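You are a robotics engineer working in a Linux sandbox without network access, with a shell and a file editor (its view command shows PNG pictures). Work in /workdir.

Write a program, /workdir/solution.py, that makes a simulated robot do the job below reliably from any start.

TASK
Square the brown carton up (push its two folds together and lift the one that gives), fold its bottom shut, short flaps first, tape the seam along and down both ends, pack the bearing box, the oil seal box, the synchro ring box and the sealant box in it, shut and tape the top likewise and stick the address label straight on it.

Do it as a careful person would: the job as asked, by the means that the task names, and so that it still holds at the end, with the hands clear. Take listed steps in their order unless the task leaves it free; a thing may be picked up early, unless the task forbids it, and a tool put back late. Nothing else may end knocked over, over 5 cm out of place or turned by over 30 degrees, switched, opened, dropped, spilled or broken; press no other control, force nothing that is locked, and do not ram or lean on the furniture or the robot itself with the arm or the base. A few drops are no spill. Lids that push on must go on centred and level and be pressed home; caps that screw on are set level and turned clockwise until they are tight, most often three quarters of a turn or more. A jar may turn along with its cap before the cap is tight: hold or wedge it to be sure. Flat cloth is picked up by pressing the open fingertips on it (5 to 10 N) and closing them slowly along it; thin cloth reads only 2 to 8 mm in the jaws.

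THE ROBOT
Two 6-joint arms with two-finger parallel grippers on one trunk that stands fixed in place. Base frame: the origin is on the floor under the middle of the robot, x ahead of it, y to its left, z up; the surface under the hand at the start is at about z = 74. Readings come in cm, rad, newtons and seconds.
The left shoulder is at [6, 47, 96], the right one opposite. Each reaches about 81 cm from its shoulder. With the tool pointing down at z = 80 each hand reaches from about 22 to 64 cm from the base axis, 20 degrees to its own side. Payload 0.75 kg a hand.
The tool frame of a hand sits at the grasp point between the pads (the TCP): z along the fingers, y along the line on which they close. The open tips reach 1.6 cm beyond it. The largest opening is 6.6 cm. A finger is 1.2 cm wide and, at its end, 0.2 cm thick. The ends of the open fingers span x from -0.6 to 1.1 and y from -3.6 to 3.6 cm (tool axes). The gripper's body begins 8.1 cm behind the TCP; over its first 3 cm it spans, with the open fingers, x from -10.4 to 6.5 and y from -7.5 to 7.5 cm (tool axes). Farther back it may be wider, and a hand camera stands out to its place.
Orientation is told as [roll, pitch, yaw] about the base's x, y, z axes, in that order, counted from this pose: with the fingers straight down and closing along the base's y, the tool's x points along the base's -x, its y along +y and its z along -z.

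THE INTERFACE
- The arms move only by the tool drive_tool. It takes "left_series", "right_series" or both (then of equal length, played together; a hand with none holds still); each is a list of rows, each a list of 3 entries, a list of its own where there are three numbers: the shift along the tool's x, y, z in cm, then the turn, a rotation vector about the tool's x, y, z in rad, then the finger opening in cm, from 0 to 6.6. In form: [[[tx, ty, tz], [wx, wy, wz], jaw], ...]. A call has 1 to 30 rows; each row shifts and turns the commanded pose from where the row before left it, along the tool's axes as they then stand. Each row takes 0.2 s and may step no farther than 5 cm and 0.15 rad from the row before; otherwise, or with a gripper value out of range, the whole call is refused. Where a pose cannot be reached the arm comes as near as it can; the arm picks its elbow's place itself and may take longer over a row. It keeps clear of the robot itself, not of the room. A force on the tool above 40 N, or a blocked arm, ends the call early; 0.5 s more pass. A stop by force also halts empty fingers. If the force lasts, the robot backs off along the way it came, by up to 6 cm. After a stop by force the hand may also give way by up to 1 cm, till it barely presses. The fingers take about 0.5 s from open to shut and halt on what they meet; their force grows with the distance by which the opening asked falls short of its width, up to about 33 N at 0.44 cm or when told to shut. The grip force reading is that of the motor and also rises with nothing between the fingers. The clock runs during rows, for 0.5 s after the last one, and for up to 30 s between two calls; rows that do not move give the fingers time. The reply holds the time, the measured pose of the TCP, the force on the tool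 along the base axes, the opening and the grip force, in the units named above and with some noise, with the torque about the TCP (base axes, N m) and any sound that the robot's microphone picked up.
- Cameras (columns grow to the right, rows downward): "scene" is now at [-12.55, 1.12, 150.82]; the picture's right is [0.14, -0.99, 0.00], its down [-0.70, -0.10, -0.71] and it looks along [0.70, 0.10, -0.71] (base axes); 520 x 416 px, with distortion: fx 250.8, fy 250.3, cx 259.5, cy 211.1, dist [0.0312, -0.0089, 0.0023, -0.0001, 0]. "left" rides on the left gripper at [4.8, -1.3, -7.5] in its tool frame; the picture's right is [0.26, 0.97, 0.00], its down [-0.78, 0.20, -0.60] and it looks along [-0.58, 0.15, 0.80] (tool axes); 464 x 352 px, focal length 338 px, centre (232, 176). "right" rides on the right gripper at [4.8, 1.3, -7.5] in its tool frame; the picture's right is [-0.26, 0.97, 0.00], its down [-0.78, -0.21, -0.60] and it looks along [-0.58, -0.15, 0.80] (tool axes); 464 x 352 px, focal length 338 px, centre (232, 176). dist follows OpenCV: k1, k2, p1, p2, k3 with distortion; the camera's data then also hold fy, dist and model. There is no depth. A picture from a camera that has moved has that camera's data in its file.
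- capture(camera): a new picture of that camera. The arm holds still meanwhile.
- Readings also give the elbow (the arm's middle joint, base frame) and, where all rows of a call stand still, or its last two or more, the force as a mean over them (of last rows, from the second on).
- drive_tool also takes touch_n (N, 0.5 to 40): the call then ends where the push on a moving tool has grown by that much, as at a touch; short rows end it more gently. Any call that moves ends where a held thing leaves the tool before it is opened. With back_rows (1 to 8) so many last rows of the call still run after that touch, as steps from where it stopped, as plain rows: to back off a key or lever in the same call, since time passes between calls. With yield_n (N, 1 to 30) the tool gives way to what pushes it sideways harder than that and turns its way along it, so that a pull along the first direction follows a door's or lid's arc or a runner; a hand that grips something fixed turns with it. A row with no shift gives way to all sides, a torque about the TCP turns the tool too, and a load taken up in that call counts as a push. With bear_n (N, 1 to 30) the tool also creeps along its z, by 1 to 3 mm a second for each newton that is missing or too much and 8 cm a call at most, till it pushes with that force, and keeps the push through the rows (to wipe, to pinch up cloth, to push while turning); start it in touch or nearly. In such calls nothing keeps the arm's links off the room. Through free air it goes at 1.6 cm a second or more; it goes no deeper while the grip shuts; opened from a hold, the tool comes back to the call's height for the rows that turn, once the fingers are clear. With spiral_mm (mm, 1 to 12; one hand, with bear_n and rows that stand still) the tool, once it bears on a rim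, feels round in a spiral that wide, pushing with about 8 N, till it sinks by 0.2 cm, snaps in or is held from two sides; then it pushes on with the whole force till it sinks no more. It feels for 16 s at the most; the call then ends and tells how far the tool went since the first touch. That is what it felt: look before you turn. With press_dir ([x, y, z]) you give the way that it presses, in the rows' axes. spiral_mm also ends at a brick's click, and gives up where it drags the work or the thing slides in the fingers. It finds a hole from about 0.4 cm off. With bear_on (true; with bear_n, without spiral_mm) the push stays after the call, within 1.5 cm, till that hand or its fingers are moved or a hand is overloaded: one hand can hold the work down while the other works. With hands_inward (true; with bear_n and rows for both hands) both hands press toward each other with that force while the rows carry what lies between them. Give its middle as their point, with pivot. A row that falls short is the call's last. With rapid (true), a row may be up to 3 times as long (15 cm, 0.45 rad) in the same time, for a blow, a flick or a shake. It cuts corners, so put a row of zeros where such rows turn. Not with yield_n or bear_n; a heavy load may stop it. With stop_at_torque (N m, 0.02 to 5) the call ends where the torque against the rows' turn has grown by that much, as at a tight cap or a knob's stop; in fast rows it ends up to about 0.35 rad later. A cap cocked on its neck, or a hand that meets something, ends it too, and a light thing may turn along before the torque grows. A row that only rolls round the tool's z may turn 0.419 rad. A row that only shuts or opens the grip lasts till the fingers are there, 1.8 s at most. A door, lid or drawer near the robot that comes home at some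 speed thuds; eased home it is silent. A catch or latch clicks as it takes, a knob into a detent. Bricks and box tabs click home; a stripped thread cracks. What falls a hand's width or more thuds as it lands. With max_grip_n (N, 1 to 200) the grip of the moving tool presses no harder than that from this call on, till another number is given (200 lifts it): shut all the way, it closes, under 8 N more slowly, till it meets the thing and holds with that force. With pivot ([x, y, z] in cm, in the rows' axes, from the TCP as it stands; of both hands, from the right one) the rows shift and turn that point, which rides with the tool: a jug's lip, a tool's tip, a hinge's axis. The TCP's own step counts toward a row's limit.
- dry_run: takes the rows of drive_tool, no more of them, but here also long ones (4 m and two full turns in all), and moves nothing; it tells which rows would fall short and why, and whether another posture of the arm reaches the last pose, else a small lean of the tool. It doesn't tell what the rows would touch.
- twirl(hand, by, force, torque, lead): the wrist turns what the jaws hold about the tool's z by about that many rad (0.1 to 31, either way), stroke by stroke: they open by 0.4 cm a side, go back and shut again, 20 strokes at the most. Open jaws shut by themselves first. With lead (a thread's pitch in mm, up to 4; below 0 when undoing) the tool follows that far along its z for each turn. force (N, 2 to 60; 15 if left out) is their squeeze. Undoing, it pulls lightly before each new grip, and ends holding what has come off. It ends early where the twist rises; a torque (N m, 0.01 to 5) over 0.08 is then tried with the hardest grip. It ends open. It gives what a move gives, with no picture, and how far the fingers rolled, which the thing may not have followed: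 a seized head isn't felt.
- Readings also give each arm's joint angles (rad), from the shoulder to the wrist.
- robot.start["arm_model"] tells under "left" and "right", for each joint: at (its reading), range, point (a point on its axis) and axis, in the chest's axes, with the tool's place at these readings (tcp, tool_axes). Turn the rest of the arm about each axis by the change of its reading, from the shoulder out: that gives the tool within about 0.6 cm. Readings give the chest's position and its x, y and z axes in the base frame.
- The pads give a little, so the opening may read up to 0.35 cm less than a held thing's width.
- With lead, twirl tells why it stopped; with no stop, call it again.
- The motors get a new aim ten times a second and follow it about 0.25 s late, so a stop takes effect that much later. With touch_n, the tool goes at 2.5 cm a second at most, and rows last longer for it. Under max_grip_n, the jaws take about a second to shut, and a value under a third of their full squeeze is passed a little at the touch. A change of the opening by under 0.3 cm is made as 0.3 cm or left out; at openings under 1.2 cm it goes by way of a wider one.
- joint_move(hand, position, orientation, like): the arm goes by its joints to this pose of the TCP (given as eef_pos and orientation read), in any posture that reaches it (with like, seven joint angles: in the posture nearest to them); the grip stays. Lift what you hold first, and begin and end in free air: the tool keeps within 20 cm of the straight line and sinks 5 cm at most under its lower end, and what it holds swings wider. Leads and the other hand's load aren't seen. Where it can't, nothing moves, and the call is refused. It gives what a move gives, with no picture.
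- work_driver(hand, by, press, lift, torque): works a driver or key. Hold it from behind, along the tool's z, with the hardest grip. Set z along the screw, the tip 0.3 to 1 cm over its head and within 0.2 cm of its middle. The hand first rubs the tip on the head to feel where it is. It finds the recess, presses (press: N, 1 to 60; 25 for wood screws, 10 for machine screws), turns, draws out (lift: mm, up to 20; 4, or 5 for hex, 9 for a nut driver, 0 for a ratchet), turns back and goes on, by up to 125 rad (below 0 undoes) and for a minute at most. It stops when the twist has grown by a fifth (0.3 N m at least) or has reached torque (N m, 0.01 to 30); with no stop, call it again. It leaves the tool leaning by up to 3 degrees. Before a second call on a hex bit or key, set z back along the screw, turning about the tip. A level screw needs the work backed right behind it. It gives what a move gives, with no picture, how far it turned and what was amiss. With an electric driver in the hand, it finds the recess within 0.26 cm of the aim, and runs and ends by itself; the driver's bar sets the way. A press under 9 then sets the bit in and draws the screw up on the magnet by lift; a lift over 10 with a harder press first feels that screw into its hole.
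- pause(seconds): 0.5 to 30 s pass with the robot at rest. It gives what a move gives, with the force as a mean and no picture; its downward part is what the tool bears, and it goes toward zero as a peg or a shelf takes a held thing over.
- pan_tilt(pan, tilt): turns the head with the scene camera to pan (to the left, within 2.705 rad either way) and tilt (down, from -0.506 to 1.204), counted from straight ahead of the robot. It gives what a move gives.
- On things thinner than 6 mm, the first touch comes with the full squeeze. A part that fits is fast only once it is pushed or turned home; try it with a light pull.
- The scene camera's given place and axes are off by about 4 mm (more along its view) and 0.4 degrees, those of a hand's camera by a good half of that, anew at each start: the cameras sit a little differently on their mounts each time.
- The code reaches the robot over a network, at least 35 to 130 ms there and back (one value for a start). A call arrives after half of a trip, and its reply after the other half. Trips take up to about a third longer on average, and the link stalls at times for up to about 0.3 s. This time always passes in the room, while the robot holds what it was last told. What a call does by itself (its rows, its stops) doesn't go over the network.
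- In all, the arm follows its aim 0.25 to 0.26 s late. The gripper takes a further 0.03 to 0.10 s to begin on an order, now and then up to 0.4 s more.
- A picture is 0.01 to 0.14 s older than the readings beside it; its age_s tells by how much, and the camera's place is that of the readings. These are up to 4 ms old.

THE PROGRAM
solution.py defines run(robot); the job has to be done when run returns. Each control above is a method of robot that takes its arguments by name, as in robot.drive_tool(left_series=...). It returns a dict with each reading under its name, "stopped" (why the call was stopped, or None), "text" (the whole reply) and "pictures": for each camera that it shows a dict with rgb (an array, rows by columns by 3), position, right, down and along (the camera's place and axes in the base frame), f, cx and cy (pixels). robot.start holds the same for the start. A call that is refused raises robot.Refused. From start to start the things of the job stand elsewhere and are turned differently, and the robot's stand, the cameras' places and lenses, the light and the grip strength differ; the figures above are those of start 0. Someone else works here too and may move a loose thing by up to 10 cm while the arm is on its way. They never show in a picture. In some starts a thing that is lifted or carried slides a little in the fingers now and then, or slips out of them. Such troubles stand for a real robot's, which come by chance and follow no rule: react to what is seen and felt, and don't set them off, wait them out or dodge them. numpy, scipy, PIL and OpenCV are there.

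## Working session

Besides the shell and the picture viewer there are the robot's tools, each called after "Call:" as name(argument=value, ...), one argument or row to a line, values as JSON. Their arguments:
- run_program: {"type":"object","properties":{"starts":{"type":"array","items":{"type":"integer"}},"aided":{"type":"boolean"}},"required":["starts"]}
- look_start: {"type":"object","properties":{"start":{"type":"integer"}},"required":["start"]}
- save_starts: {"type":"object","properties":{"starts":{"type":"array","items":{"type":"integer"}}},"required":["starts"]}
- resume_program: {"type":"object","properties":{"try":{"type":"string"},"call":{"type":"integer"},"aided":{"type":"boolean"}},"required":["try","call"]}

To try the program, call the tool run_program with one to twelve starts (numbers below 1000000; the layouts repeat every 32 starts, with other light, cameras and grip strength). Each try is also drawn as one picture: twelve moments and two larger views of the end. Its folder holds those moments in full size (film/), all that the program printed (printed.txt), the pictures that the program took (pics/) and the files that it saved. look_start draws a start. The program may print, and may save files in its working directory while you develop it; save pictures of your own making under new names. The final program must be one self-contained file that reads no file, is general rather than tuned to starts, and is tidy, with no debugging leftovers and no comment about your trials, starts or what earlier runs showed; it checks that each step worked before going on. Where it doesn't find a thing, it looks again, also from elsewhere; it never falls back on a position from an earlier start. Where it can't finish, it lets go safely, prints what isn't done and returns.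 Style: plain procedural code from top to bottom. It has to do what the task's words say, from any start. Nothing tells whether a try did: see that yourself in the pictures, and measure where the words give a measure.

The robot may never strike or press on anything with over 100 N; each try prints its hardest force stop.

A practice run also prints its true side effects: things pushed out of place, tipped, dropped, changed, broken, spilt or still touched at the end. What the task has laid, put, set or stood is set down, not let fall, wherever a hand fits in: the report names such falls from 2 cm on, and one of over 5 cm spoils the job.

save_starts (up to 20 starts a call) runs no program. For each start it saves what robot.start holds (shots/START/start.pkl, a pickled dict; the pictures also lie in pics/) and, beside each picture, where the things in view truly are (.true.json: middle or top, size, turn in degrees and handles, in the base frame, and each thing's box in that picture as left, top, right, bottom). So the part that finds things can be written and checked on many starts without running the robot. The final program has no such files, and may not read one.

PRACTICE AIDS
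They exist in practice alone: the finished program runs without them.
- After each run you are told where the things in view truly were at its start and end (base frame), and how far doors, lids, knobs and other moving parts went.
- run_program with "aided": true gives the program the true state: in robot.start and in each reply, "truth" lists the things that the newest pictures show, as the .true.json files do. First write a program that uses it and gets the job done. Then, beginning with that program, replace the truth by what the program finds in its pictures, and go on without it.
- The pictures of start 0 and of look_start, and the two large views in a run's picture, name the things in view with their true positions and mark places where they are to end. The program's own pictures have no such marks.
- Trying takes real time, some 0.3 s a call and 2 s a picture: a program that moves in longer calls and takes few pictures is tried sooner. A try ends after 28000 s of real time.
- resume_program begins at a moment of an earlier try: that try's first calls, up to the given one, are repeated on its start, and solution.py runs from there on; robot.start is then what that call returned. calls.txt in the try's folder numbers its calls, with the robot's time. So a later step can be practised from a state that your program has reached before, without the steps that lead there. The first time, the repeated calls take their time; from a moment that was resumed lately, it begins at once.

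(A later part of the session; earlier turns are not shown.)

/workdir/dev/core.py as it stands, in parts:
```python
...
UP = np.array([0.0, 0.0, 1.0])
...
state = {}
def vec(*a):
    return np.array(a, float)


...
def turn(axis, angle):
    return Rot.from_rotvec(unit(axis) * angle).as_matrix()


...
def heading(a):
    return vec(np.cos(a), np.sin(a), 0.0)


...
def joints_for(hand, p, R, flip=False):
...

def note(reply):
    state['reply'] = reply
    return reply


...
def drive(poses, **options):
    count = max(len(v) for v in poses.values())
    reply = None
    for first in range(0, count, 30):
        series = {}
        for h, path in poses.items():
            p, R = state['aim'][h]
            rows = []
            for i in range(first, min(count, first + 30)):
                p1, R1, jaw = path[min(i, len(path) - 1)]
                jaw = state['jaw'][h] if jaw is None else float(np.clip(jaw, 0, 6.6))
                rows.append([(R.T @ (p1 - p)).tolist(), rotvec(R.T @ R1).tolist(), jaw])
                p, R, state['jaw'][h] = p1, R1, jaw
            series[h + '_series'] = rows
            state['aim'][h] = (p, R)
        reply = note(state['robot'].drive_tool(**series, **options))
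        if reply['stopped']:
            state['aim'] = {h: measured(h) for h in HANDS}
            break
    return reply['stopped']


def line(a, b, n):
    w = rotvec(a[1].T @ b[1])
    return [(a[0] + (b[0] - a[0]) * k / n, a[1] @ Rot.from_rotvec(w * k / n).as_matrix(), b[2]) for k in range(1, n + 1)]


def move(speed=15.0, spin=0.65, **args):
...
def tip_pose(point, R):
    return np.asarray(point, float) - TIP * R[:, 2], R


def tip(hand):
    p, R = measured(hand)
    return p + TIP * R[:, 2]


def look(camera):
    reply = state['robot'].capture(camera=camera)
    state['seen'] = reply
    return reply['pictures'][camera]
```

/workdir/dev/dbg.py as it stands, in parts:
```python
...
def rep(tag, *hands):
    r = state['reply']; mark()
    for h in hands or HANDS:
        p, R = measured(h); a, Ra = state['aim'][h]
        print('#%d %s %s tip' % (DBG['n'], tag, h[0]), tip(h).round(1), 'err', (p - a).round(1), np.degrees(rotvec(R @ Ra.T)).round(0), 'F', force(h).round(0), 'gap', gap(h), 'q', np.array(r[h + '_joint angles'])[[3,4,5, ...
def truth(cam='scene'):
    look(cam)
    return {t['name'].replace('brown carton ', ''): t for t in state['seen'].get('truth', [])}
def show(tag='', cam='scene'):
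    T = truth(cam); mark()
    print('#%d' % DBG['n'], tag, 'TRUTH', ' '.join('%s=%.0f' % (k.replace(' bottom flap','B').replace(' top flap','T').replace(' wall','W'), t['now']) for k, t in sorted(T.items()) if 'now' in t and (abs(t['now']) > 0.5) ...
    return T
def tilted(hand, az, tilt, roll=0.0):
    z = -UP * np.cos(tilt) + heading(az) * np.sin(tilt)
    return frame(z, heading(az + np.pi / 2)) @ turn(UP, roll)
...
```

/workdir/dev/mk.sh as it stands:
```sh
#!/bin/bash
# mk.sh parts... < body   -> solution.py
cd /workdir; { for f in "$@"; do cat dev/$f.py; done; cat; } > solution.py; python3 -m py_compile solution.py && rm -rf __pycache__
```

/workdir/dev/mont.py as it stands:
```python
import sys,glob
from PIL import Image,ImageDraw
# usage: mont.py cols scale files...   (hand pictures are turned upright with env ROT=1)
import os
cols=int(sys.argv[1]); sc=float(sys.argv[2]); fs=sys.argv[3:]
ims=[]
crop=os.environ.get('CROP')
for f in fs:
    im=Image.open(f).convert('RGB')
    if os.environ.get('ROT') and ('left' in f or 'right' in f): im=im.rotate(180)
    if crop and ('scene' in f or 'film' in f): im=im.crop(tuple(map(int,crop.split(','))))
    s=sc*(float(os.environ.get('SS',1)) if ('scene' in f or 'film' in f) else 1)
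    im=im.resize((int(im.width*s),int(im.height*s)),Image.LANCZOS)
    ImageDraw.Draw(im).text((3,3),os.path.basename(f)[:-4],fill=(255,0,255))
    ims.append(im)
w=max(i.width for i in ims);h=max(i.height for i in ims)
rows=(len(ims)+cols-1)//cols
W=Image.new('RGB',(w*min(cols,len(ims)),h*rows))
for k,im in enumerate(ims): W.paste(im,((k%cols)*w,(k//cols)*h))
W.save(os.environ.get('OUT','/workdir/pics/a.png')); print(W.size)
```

Call:
resume_program(
  try="006_start15",
  call=6,
  aided=true,
)

```text
start 15: the program ran to its end; ended at 22 s after 8 calls; force stops 0; side effects: sp board was pushed out of place; picture: runs/011_start15/film.png
truly, at the start (base frame, cm): brown carton middle [42.5, -2.5, 74.2], turned -90.0 degrees; bearing box middle [33.5, 17.7, 76.0], turned -86.0 degrees; brown carton inside top [38.0, -2.5, 81.8], turned -90.0 degrees; oil seal box middle [33.8, 27.3, 75.9], turned -95.0 degrees; synchro ring box middle [47.5, 17.7, 76.4], turned -93.0 degrees; sealant box middle [47.0, 27.3, 76.3], turned 2.0 degrees; address label middle [63.4, 18.0, 81.5], turned -90.0 degrees; order board middle [42.0, 22.5, 74.4], turned -90.0 degrees; brown carton left bottom flap middle [34.0, 1.0, 74.8], turned to 0.0 degrees (shut 90.0, open 0.0); brown carton front bottom flap middle [33.6, -2.5, 74.2], turned to 0.0 degrees (shut 90.0, open 0.0); brown carton back bottom flap middle [33.6, -17.5, 75.1], turned to 0.0 degrees (shut 90.0, open 0.0); brown carton left wall middle [42.5, 1.0, 74.8], turned to 2.0 degrees (shut 90.0, open 0.0); brown carton back wall middle [42.5, -17.5, 75.1], turned to 178.0 degrees (shut 90.0, open 0.0); brown carton left top flap middle [51.0, 1.0, 74.8], turned to 0.0 degrees (shut 90.0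, open 0.0); label feeder middle [66.0, 18.0, 77.7], turned -90.0 degrees; brown carton front top flap middle [51.4, -2.5, 74.2], turned to 0.0 degrees (shut 90.0, open 0.0)
truly, at the end (base frame, cm): brown carton middle [47.3, 8.4, 74.2], turned -96.0 degrees; bearing box middle [33.4, 25.8, 76.0], turned -91.0 degrees; brown carton inside top [42.8, 8.8, 81.9], turned -96.0 degrees; oil seal box middle [34.6, 35.3, 75.9], turned -100.0 degrees; synchro ring box middle [47.3, 24.5, 76.4], turned -99.0 degrees; sealant box middle [47.8, 34.1, 76.3], turned -4.0 degrees; address label middle [63.4, 18.0, 81.5], turned -90.0 degrees; brown carton back wall middle [45.8, -6.5, 75.1], turned to 178.0 degrees (shut 90.0, open 0.0); brown carton right wall middle [45.4, -10.0, 74.4], turned to 2.0 degrees (shut 90.0, open 0.0); brown carton back top flap middle [54.6, -7.4, 75.1], turned to 0.2 degrees (shut 90.0, open 0.0); brown carton right top flap middle [53.9, -10.8, 74.4], turned to 0.1 degrees (shut 90.0, open 0.0); brown carton back bottom flap middle [36.9, -5.6, 75.1], turned to 0.2 degrees (shut 90.0, open 0.0); brown carton front bottom flap middle [38.4, 9.3, 74.2], turned to -0.3 degrees (shut 90.0, open 0.0); brown carton left wall middle [47.6, 11.9, 74.8], turned to 2.0 degrees (shut 90.0, open 0.0); brown carton left top flap middle [56.1, 11.1, 74.8], turned to 0.1 degrees (shut 90.0, open 0.0); brown carton left bottom flap middle [39.2, 12.7, 74.8], turned to 0.6 degrees (shut 90.0, open 0.0)
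truly, parts that move: brown carton left bottom flap turns from 90 (shut) to 0 (open) degrees: 0 at the start, 0 to 0.8 on the way, 0.6 at the end; brown carton front bottom flap turns from 90 (shut) to 0 (open) degrees: 0 at the start, -0.5 to 0.1 on the way, -0.3 at the end; brown carton back bottom flap turns from 90 (shut) to 0 (open) degrees: 0 at the start, 0 to 0.2 on the way, 0.2 at the end; brown carton left wall turns from 90 (shut) to 0 (open) degrees: 2 at the start, 2 to 2 on the way, 2 at the end; brown carton back wall turns from 90 (shut) to 0 (open) degrees: 178 at the start, 178 to 178 on the way, 178 at the end; brown carton left top flap turns from 90 (shut) to 0 (open) degrees: 0 at the start, 0 to 0.1 on the way, 0.1 at the end; brown carton front top flap turns from 90 (shut) to 0 (open) degrees: 0 at the start, 0 to 0.1 on the way, 0.1 at the end; brown carton back top flap turns from 90 (shut) to 0 (open) degrees: 0 at the start, 0 to 0.2 on the way, 0.2 at the end
#7 bear20 l tip [44.5  3.3 74.8] err [3.  0.3 1. ] [ 1. -1.  2.] F [-10.  22.   9.] gap 4.97 q [ 1.4  0.7  0.6 -1.3] 
#7 bear20 r tip [ 43.3 -29.6  86.9] err [ 1.2 -1.1 -1.1] [-1. -0. -3.] F [ -5. -17.   5.] gap 5.0 q [ 1.9  0.4  0.9 -1.5] 
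[]
#8  TRUTH backW=178 leftW=2 [([40.0, -2.5, 85.2], -92.0, None), ([44.4, -5.3, 78.1], -92.0, 21), ([44.8, -42.9, 76.9], -3.0, 0)]
#9 bear25 l tip [45.8 -0.3 77.4] err [ 4.2 -3.3  3.6] [ 0. -2.  3.] F [-6. 19. 11.] gap 4.97 q [ 1.2  0.6  0.7 -1.1] 
#9 bear25 r tip [ 43.8 -26.5  84.7] err [ 1.7  2.  -3.3] [-1. -0. -4.] F [ -7. -21.   4.] gap 5.0 q [ 1.9  0.4  0.9 -1.4] 
[]
#10  TRUTH backW=178 leftW=2 [([40.9, 0.7, 84.8], -93.0, None), ([45.3, -1.8, 77.4], -93.0, 17), ([44.8, -42.9, 76.9], -3.0, 0)]
#11 bear30 l tip [46.5 -4.9 79.3] err [ 4.9 -7.9  5.5] [ 0. -1.  5.] F [-7. 22. 12.] gap 5.0 q [ 0.9  0.4  0.8 -0.9] 
#11 bear30 r tip [ 43.5 -21.3  82.2] err [ 1.5  7.3 -5.8] [-1.  2. -6.] F [ -8. -23.   1.] gap 5.0 q [ 1.8  0.4  0.8 -1.3] 
[]
#12  TRUTH backW=178 leftB=1 leftW=2 [([41.8, 6.1, 84.1], -95.0, None), ([46.1, 4.0, 76.7], -95.0, 13), ([44.8, -42.9, 76.9], -3.0, 0)]
#13 bear30 l tip [47.2 -8.9 80.1] err [  5.6 -11.9   6.3] [ 1. -0.  5.] F [-7. 21.  6.] gap 5.0 q [ 0.4  0.3  1.1 -0.7] 
#13 bear30 r tip [ 44.7 -16.8  80.6] err [ 2.7 11.7 -7.4] [-0.  1. -7.] F [ -8. -20.   0.] gap 5.0 q [ 1.7  0.4  0.8 -1.2] 
['left hand out of reach, approached as far as the arm can: row 9 (row 9: joint 2 at its end (1 is at the shoulder); short by 0.0 cm and 0.0 rad)']
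#14  TRUTH backW=178 leftB=1 leftW=2 [([42.8, 8.8, 81.9], -96.0, None), ([47.3, 8.4, 74.2], -96.0, 0), ([44.8, -42.9, 76.9], -3.0, 0)]
```

```bash
cd /workdir
python3 - <<'EOF'
s=open('dev/core.py').read()
s=s.replace('''def note(reply):''','''def slack(hand, p, R, flip=False):
    q = joints_for(hand, p, R, flip)
    return min((59.6 - q[6]) / 10, 1.2 - q[1], 3.0 - abs(q[3]), 2.15 - q[4], q[4] + 1.8, 3.0 - abs(q[5]))


def note(reply):''')
s=s.replace('''        if reply['stopped']:''','''        if 'out of reach' in reply['text']:
            print('OUT OF REACH', [l for l in reply['text'].split('\\n') if 'out of reach' in l])
        if reply['stopped']:''')
open('dev/core.py','w').write(s)
EOF
dev/mk.sh core dbg <<'EOF'
def txt(): print('   TXT',[l[:200] for l in state['reply']['text'].split('\n') if not l.startswith(('left_','right_','chest','head','clock','left j','right j'))])
def main(robot):
    T=truth()
    I=T['inside']; a=np.radians(I['yaw']); u=heading(a); v=heading(a+np.pi/2)
    c=np.array(I['top'])+4.5*v; c[2]=74
    A=c-11*u; C=c+26*u
    RL=turn(v,-0.0)@tilted('left',a+np.pi/2,0.12); RL=turn(v,0.25)@RL
    if RL[:,2]@u<0: RL=turn(v,-0.5)@RL
    RR=tilted('right',a+np.pi,0.3)
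    P=lambda dv,z: tip_pose(c+1.0*u+v*(-12.2-0.6+dv)+UP*z,RL)+(0,)
    Q=lambda d,z: tip_pose(C+d*u-1.5*v+UP*z,RR)+(4,)
    move(left=[P(-2,12),P(-2,2)],right=[Q(2.5,12),Q(2.5,2)]); rep('low')
    move(left=P(-2,-1.5),speed=2.5,touch_n=5); rep('touchL'); txt()
    zl=tip('left')[2]-74
    move(right=Q(2.5,-1.5),speed=2.5,touch_n=5); rep('touchR'); txt()
    zr=tip('right')[2]-74
    move(left=P(-2,zl+1.5),right=Q(2.5,zr+1.0),speed=4); rep('up')
    move(left=P(-2,zl+0.5),right=Q(2.5,zr),speed=4); rep('hover')
    move(left=P(0.8,zl+0.6),speed=3); rep('fwd','left'); show(); look('left')
    move(left=P(1.0,zl-1.0),speed=3); rep('pin','left'); show(); look('left')
    move(right=Q(-0.3,zr),speed=3); rep('contact','right'); show()
    for d,z in ((-0.8,2),(-1.3,4),(-2.5,7)):
        move(right=Q(d,z),speed=3); rep('lift'); show()
EOF
```

```text
(no output)
```

Call:
run_program(
  starts=[8],
  aided=true,
)

```text
start 8: the program ran to its end; ended at 19 s after 20 calls; force stops 0; side effects: sp carton front bottom is still touched; sp carton left bottom is still touched; picture: runs/012_start8/film.png
truly, at the start (base frame, cm): bearing box middle [42.8, 17.0, 76.0], turned -85.0 degrees; brown carton inside top [39.2, -4.4, 81.8], turned -99.0 degrees; oil seal box middle [42.8, 26.6, 75.9], turned -94.0 degrees; synchro ring box middle [56.8, 17.4, 76.4], turned -92.0 degrees; sealant box middle [56.0, 26.9, 76.3], turned 3.0 degrees; address label middle [69.5, 18.5, 81.5], turned -91.0 degrees; brown carton left bottom flap middle [35.7, -0.3, 74.8], turned to 0.0 degrees (shut 90.0, open 0.0); brown carton front bottom flap middle [34.8, -3.7, 74.2], turned to 0.0 degrees (shut 90.0, open 0.0); brown carton left wall middle [44.1, -1.6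, 74.8], turned to 2.0 degrees (shut 90.0, open 0.0); brown carton back bottom flap middle [32.6, -18.5, 75.1], turned to 0.0 degrees (shut 90.0, open 0.0); brown carton back wall middle [41.3, -19.9, 75.1], turned to 178.0 degrees (shut 90.0, open 0.0); brown carton left top flap middle [52.5, -2.9, 74.8], turned to 0.0 degrees (shut 90.0, open 0.0); brown carton front top flap middle [52.4, -6.4, 74.2], turned to 0.0 degrees (shut 90.0, open 0.0); order board middle [51.2, 22.0, 74.4], turned -89.0 degrees; brown carton back top flap middle [50.1, -21.2, 75.1], turned to 0.0 degrees (shut 90.0, open 0.0); label feeder middle [72.1, 18.4, 77.7], turned -91.0 degrees
truly, at the end (base frame, cm): bearing box middle [42.8, 17.0, 76.0], turned -85.0 degrees; brown carton inside top [40.6, -4.6, 81.8], turned -99.0 degrees; oil seal box middle [42.8, 26.6, 75.9], turned -94.0 degrees; synchro ring box middle [56.8, 17.4, 76.4], turned -92.0 degrees; sealant box middle [56.0, 26.9, 76.3], turned 3.0 degrees; address label middle [69.5, 18.5, 81.5], turned -91.0 degrees; brown carton front bottom flap middle [36.3, -3.9, 74.2], turned to -0.1 degrees (shut 90.0, open 0.0); brown carton left bottom flap middle [37.2, -0.5, 74.8], turned to 0.5 degrees (shut 90.0, open 0.0); brown carton right wall middle [42.0, -23.6, 74.4], turned to 2.0 degrees (shut 90.0, open 0.0); brown carton back wall middle [42.6, -20.1, 75.1], turned to 178.0 degrees (shut 90.0, open 0.0); brown carton back bottom flap middle [33.8, -18.7, 75.1], turned to 0.0 degrees (shut 90.0, open 0.0); brown carton left wall middle [45.6, -1.8, 74.8], turned to 2.0 degrees (shut 90.0, open 0.0); red tape gun middle [47.3, -39.2, 76.9], turned -7.0 degrees; brown carton back top flap middle [51.4, -21.5, 75.1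], turned to 0.0 degrees (shut 90.0, open 0.0); brown carton left top flap middle [54.0, -3.2, 74.8], turned to 0.0 degrees (shut 90.0, open 0.0); brown carton front top flap middle [53.8, -6.7, 74.2], turned to 0.0 degrees (shut 90.0, open 0.0)
truly, parts that move: brown carton left bottom flap turns from 90 (shut) to 0 (open) degrees: 0 at the start, 0 to 0.5 on the way, 0.5 at the end; brown carton front bottom flap turns from 90 (shut) to 0 (open) degrees: 0 at the start, -0.1 to 0 on the way, -0.1 at the end; brown carton left wall turns from 90 (shut) to 0 (open) degrees: 2 at the start, 2 to 2 on the way, 2 at the end; brown carton back bottom flap turns from 90 (shut) to 0 (open) degrees: 0 at the start, 0 to 0 on the way, 0 at the end; brown carton back wall turns from 90 (shut) to 0 (open) degrees: 178 at the start, 178 to 178 on the way, 178 at the end; brown carton left top flap turns from 90 (shut) to 0 (open) degrees: 0 at the start, 0 to 0 on the way, 0 at the end; brown carton front top flap turns from 90 (shut) to 0 (open) degrees: 0 at the start, 0 to 0 on the way, 0 at the end; brown carton back top flap turns from 90 (shut) to 0 (open) degrees: 0 at the start, 0 to 0 on the way, 0 at the end
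d by as much as was asked; the commanded 
#4 touchR r tip [ 38.1 -32.7  74.3] err [0. 0. 0.] [0. 0. 0.] F [ 2. -0.  0.] gap 3.95 q [ 2.2  0.7  0.5 -1.8] stopped in row 7 (right hand): the force on the tool changed by as much as was asked; the commanded 
   TXT ["stopped in row 7 (right hand): the force on the tool changed by as much as was asked; the commanded pose now lies on the row's line, as far along as the tool got"]
#5 up l tip [28.9 -3.6 74.7] err [ 0.   0.2 -0.9] [ 1. -0.  0.] F [  5. -10.  -7.] gap 0.0 q [1.4 0.1 0.7 1. ] 
#5 up r tip [ 37.6 -33.1  74.9] err [-0.1 -0.  -0.4] [-0.  1.  0.] F [ 7.  2. -6.] gap 4.0 q [ 2.2  0.6  0.5 -1.7] 
#6 hover l tip [29.  -3.8 74.8] err [ 0.1 -0.   0.2] [-0. -0.  0.] F [ 1. -3.  0.] gap 0.0 q [1.4 0.1 0.7 1. ] 
#6 hover r tip [ 37.7 -33.   74.6] err [0.  0.  0.3] [-0.  0.  0.] F [1. 0. 4.] gap 4.0 q [ 2.2  0.6  0.5 -1.7] 
#7 fwd l tip [31.4 -4.3 75.1] err [-0.2 -0.1  0.3] [-0. -0. -0.] F [-5.  9.  3.] gap 0.0 q [1.3 0.1 0.7 0.9] 
#8  TRUTH backW=178 leftW=2 [([40.0, -4.3, 81.8], -101.0, None), ([47.3, -39.2, 76.9], -7.0, 0)]
#10 pin l tip [31.7 -4.7 74.4] err [-0.2 -0.4  1.2] [-1. -1. -0.] F [-6. 11. 13.] gap 0.0 q [1.3 0.1 0.7 0.9] 
#11  TRUTH backW=178 leftW=2 [([40.3, -4.8, 81.8], -101.0, None), ([47.3, -39.2, 76.9], -7.0, 0)]
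#13 contact r tip [ 37.7 -31.1  74.3] err [-0.4 -0.8 -0. ] [-0.  1. -1.] F [-6. -5.  4.] gap 4.0 q [ 2.2  0.6  0.5 -1.6] 
#14  TRUTH backW=178 leftW=2 [([40.4, -4.8, 81.9], -100.0, None), ([47.3, -39.2, 76.9], -7.0, 0)]
#15 lift l tip [32.  -4.7 74.4] err [ 0.1 -0.4  1.2] [-1. -1. -0.] F [-4.  8. 10.] gap 0.0 q [1.3 0.1 0.7 0.9] 
#15 lift r tip [ 37.5 -30.8  75.1] err [-0.6 -1.  -0.9] [-1.  2. -1.] F [-2. -4. -6.] gap 4.0 q [ 2.2  0.6  0.5 -1.6] 
#16  TRUTH backW=178 leftW=2 [([40.6, -4.6, 81.9], -99.0, None), ([47.3, -39.2, 76.9], -7.0, 0)]
#17 lift l tip [32.  -4.7 74.4] err [ 0.1 -0.4  1.2] [-1. -1. -0.] F [-5.  8. 11.] gap 0.0 q [1.3 0.1 0.7 0.9] 
#17 lift r tip [ 37.5 -29.7  77.2] err [-0.7 -0.4 -0.8] [-1.  1.  0.] F [-1. -0. -6.] gap 4.0 q [ 2.2  0.5  0.6 -1.5] 
#18  TRUTH backW=178 leftW=2 [([40.6, -4.6, 81.8], -99.0, None), ([47.3, -39.2, 76.9], -7.0, 0)]
#19 lift l tip [32.  -4.7 74.4] err [ 0.1 -0.5  1.2] [-1. -1. -0.] F [-4.  7. 11.] gap 0.0 q [1.3 0.1 0.7 0.9] 
#19 lift r tip [ 37.8 -28.5  80.2] err [-0.6 -0.4 -0.8] [-1.  1.  1.] F [-0.  0. -7.] gap 4.0 q [ 2.1  0.4  0.6 -1.4] 
#20  TRUTH backW=178 leftW=2 [([40.6, -4.6, 81.8], -99.0, None), ([47.3, -39.2, 76.9], -7.0, 0)]
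```

```bash
cd /workdir; R=$(ls -d runs/* | tail -1); P=$R/pics; cut -c1-200 $R/printed.txt | head -16; CROP=150,110,400,260 SS=1.8 ROT=1 python3 dev/mont.py 4 1 $(ls $P/*_left.png | grep -v /000_ | sort) $(ls $P/*_scene.png | tail -2)
```

```text
#2 low l tip [29.  -3.8 76.5] err [0.2 0.  0.5] [ 0. -1. -0.] F [ 1. -2.  3.] gap 0.0 q [1.4 0.  0.7 1. ] 
#2 low r tip [ 38.1 -32.6  76.5] err [0.4 0.4 0.5] [ 1. -0.  0.] F [ 1. -0.  4.] gap 4.0 q [ 2.2  0.6  0.5 -1.7] 
#3 touchL l tip [29.  -3.6 74.2] err [0. 0. 0.] [0. 0. 0.] F [-2.  4.  1.] gap 0.0 q [1.4 0.  0.7 1. ] stopped in row 6 (left hand): the force on the tool changed by as much as was asked; the commande
#3 touchL r tip [ 38.1 -32.6  76.4] err [0. 0. 0.] [0. 0. 0.] F [0. 0. 1.] gap 4.0 q [ 2.2  0.6  0.5 -1.7] stopped in row 6 (left hand): the force on the tool changed by as much as was asked; the comm
   TXT ["stopped in row 6 (left hand): the force on the tool changed by as much as was asked; the commanded pose now lies on the row's line, as far along as the tool got"]
#4 touchR l tip [29.  -3.6 74.2] err [0. 0. 0.] [0. 0. 0.] F [-3.  7.  0.] gap 0.0 q [1.4 0.  0.7 1. ] stopped in row 7 (right hand): the force on the tool changed by as much as was asked; the command
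#4 touchR r tip [ 38.1 -32.7  74.3] err [0. 0. 0.] [0. 0. 0.] F [ 2. -0.  0.] gap 3.95 q [ 2.2  0.7  0.5 -1.8] stopped in row 7 (right hand): the force on the tool changed by as much as was asked; the
   TXT ["stopped in row 7 (right hand): the force on the tool changed by as much as was asked; the commanded pose now lies on the row's line, as far along as the tool got"]
#5 up l tip [28.9 -3.6 74.7] err [ 0.   0.2 -0.9] [ 1. -0.  0.] F [  5. -10.  -7.] gap 0.0 q [1.4 0.1 0.7 1. ] 
#5 up r tip [ 37.6 -33.1  74.9] err [-0.1 -0.  -0.4] [-0.  1.  0.] F [ 7.  2. -6.] gap 4.0 q [ 2.2  0.6  0.5 -1.7] 
#6 hover l tip [29.  -3.8 74.8] err [ 0.1 -0.   0.2] [-0. -0.  0.] F [ 1. -3.  0.] gap 0.0 q [1.4 0.1 0.7 1. ] 
#6 hover r tip [ 37.7 -33.   74.6] err [0.  0.  0.3] [-0.  0.  0.] F [1. 0. 4.] gap 4.0 q [ 2.2  0.6  0.5 -1.7] 
#7 fwd l tip [31.4 -4.3 75.1] err [-0.2 -0.1  0.3] [-0. -0. -0.] F [-5.  9.  3.] gap 0.0 q [1.3 0.1 0.7 0.9] 
#8  TRUTH backW=178 leftW=2 [([40.0, -4.3, 81.8], -101.0, None), ([47.3, -39.2, 76.9], -7.0, 0)]
#10 pin l tip [31.7 -4.7 74.4] err [-0.2 -0.4  1.2] [-1. -1. -0.] F [-6. 11. 13.] gap 0.0 q [1.3 0.1 0.7 0.9] 
#11  TRUTH backW=178 leftW=2 [([40.3, -4.8, 81.8], -101.0, None), ([47.3, -39.2, 76.9], -7.0, 0)]
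(1856, 352)
```

View /workdir/pics/a.png

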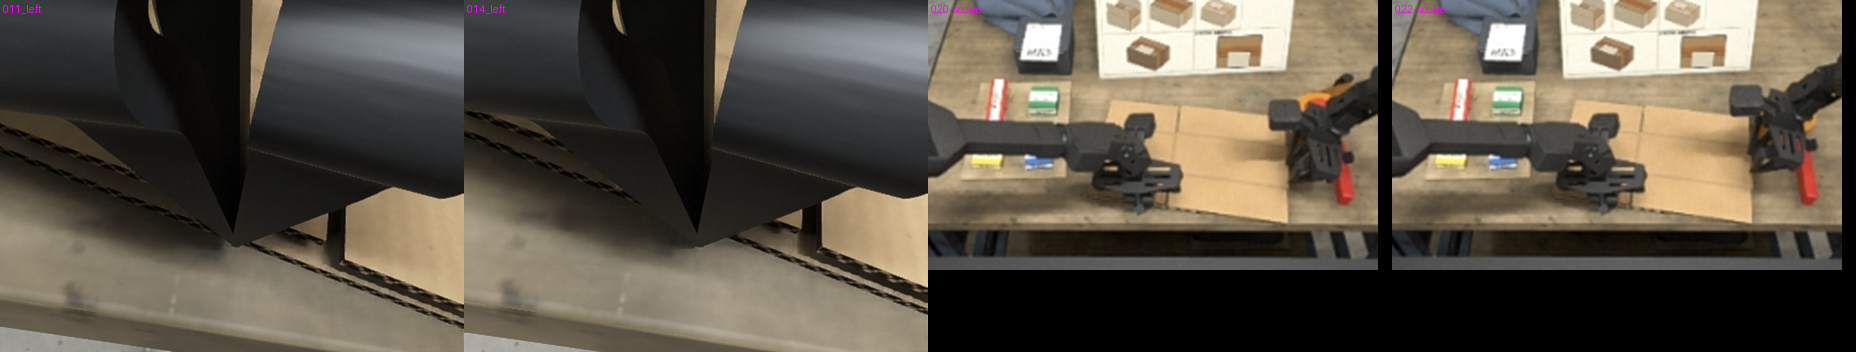

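```bash
cd /workdir; dev/mk.sh core dbg <<'EOF'
FROM=(12,11)
def main(robot):
    a=np.radians(-101); u=heading(a); v=heading(a+np.pi/2)
    c=vec(40.3,-4.8,74)+4.5*v
    A=c-11*u; C=c+26*u
    RR=tilted('right',a+np.pi,0.35)
    Q=lambda d,z: tip_pose(C+d*u-2*v+UP*z,RR)+(4,)
    move(right=[Q(2,0.5),Q(-1.6,0.2)],speed=3); rep('contact','right'); show()
    for d,z in ((-2,2),(-2.4,4),(-3.5,7)):
        move(right=Q(d,z),speed=3); rep('lift','right'); T=show()
EOF
```

```text
(no output)
```

Call:
resume_program(
  try="012_start8",
  call=11,
  aided=true,
)

```text
start 8: the program ran to its end; ended at 20 s after 8 calls; force stops 0; side effects: none; picture: runs/013_start8/film.png
truly, at the start (base frame, cm): bearing box middle [42.8, 17.0, 76.0], turned -85.0 degrees; brown carton inside top [39.2, -4.4, 81.8], turned -99.0 degrees; oil seal box middle [42.8, 26.6, 75.9], turned -94.0 degrees; synchro ring box middle [56.8, 17.4, 76.4], turned -92.0 degrees; sealant box middle [56.0, 26.9, 76.3], turned 3.0 degrees; address label middle [69.5, 18.5, 81.5], turned -91.0 degrees; brown carton left bottom flap middle [35.7, -0.3, 74.8], turned to 0.0 degrees (shut 90.0, open 0.0); brown carton front bottom flap middle [34.8, -3.7, 74.2], turned to 0.0 degrees (shut 90.0, open 0.0); brown carton left wall middle [44.1, -1.6, 74.8], turned to 2.0 degrees (shut 90.0, open 0.0); brown carton back bottom flap middle [32.6, -18.5, 75.1], turned to 0.0 degrees (shut 90.0, open 0.0); brown carton back wall middle [41.3, -19.9, 75.1], turned to 178.0 degrees (shut 90.0, open 0.0); brown carton left top flap middle [52.5, -2.9, 74.8], turned to 0.0 degrees (shut 90.0, open 0.0); brown carton front top flap middle [52.4, -6.4, 74.2], turned to 0.0 degrees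 (shut 90.0, open 0.0); order board middle [51.2, 22.0, 74.4], turned -89.0 degrees; brown carton back top flap middle [50.1, -21.2, 75.1], turned to 0.0 degrees (shut 90.0, open 0.0); label feeder middle [72.1, 18.4, 77.7], turned -91.0 degrees
truly, at the end (base frame, cm): bearing box middle [42.8, 17.0, 76.0], turned -85.0 degrees; brown carton inside top [41.9, -1.7, 81.9], turned -96.0 degrees; oil seal box middle [42.8, 26.6, 75.9], turned -94.0 degrees; synchro ring box middle [56.8, 17.4, 76.4], turned -92.0 degrees; sealant box middle [56.0, 26.9, 76.3], turned 3.0 degrees; address label middle [69.5, 18.5, 81.5], turned -91.0 degrees; brown carton front bottom flap middle [37.5, -1.3, 74.2], turned to 0.1 degrees (shut 90.0, open 0.0); brown carton left bottom flap middle [38.3, 2.2, 74.8], turned to 0.3 degrees (shut 90.0, open 0.0); brown carton right bottom flap middle [36.1, -19.7, 74.4], turned to 0.0 degrees (shut 90.0, open 0.0); brown carton right wall middle [44.5, -20.6, 74.5], turned to 2.0 degrees (shut 90.0, open 0.0); brown carton back bottom flap middle [36.0, -16.2, 75.1], turned to 0.0 degrees (shut 90.0, open 0.0); brown carton back wall middle [44.9, -17.1, 75.1], turned to 178.0 degrees (shut 90.0, open 0.0); brown carton left wall middle [46.7, 1.3, 74.8], turned to 2.0 degrees (shut 90.0, open 0.0); red tape gun middle [47.3, -39.2, 76.9], turned -7.0 degrees; brown carton back top flap middle [53.7, -18.0, 75.1], turned to -0.1 degrees (shut 90.0, open 0.0); brown carton front top flap middle [55.2, -3.1, 74.2], turned to -0.3 degrees (shut 90.0, open 0.0)
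truly, parts that move: brown carton left bottom flap turns from 90 (shut) to 0 (open) degrees: 0 at the start, 0 to 7.7 on the way, 0.3 at the end; brown carton front bottom flap turns from 90 (shut) to 0 (open) degrees: 0 at the start, -7.6 to 0.1 on the way, 0.1 at the end; brown carton left wall turns from 90 (shut) to 0 (open) degrees: 2 at the start, 2 to 2 on the way, 2 at the end; brown carton back bottom flap turns from 90 (shut) to 0 (open) degrees: 0 at the start, 0 to 0 on the way, 0 at the end; brown carton back wall turns from 90 (shut) to 0 (open) degrees: 178 at the start, 178 to 178 on the way, 178 at the end; brown carton left top flap turns from 90 (shut) to 0 (open) degrees: 0 at the start, 0 to 0.7 on the way, 0.7 at the end; brown carton front top flap turns from 90 (shut) to 0 (open) degrees: 0 at the start, -0.3 to 0 on the way, -0.3 at the end; brown carton back top flap turns from 90 (shut) to 0 (open) degrees: 0 at the start, -0.1 to 0 on the way, -0.1 at the end
#12 contact r tip [ 38.  -30.8  74.3] err [-0.1 -1.5  0.1] [-0.  1. -1.] F [ -9. -11.  10.] gap 4.0 q [ 2.2  0.7  0.5 -1.7] 
#13  TRUTH backW=178 leftW=2 [([40.6, -4.6, 81.9], -100.0, None), ([47.3, -39.2, 76.9], -7.0, 0)]
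#14 lift r tip [ 37.9 -30.7  74.9] err [-0.2 -1.8 -1.1] [-1.  1. -1.] F [  2.  -9. -10.] gap 3.98 q [ 2.2  0.7  0.5 -1.6] 
#15  TRUTH backW=178 frontB=-2 leftB=2 leftW=2 [([40.3, -4.5, 82.4], -99.0, None), ([47.3, -39.2, 76.9], -7.0, 0)]
#16 lift r tip [ 38.1 -30.5  76.7] err [-0.1 -2.  -1.2] [-2.  1.  0.] F [  2.  -9. -13.] gap 3.98 q [ 2.2  0.6  0.5 -1.6] 
#17  TRUTH backW=178 frontB=-8 leftB=8 leftW=2 [([39.7, -4.2, 83.8], -98.0, None), ([47.3, -39.2, 76.9], -7.0, 0)]
#18 lift r tip [ 37.7 -27.6  80.2] err [-0.7 -0.3 -0.8] [-1.  1.  1.] F [-1.  1. -7.] gap 4.0 q [ 2.2  0.5  0.6 -1.4] 
#19  TRUTH backW=178 leftT=1 leftW=2 [([41.9, -1.7, 81.9], -96.0, None), ([47.3, -39.2, 76.9], -7.0, 0)]
```

```bash
cd /workdir
cat > dev/cam.py <<'EOF'


def project(pic, points):
    d = np.asarray(points, float) - pic['position']
    z = np.maximum(d @ pic['along'], 1e-3)
    x, y = d @ pic['right'] / z, d @ pic['down'] / z
    if 'dist' in pic:
        k1, k2, p1, p2, k3 = pic['dist']
        r2 = np.minimum(x * x + y * y, 3.0)
        s = 1 + r2 * (k1 + r2 * (k2 + r2 * k3))
        x, y = x * s + 2 * p1 * x * y + p2 * (r2 + 2 * x * x), y * s + p1 * (r2 + 2 * y * y) + 2 * p2 * x * y
    return np.stack([pic['cx'] + pic['f'] * x, pic['cy'] + pic.get('fy', pic['f']) * y], -1)


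def plan_view(pic, z, box, step):
    xs, ys = np.arange(box[0], box[1], step), np.arange(box[2], box[3], step)
    grid = np.stack(np.broadcast_arrays(xs[:, None], ys[None, :], z), -1)
    uv = project(pic, grid).astype(np.float32)
    return cv2.remap(pic['rgb'], uv[..., 0], uv[..., 1], cv2.INTER_LINEAR), grid
EOF
python3 - <<'EOF'
import pickle
exec(open('dev/core.py').read()); exec(open('dev/cam.py').read())
ims=[]
for i in range(32):
    s=pickle.load(open(f'shots/{i}/start.pkl','rb')); p=s['pictures']['scene']
    im,g=plan_view(p,74.3,(10,85,-80,50),0.4); im=im[::-1,::-1].copy()
    for x in (20,40,60,80): cv2.line(im,(0,int((85-x)/.4)),(im.shape[1],int((85-x)/.4)),(0,255,255),1) if x in (20,) else cv2.line(im,(0,int((85-x)/.4)),(8,int((85-x)/.4)),(0,255,255),1)
    for y in (-60,-40,-20,0,20,40): cv2.line(im,(int((50-y)/.4),im.shape[0]-(20 if y==0 else 8)),(int((50-y)/.4),im.shape[0]),(0,255,255),1)
    cv2.putText(im,str(i),(3,15),0,0.5,(255,0,0),2); ims.append(im)
ims+= [ims[0]*0]*4
W=np.vstack([np.hstack(ims[k*6:k*6+6]) for k in range(6)]); cv2.imwrite('pics/a.png',W[...,::-1]); print(W.shape)
EOF
```

```text
(1128, 1950, 3)
```

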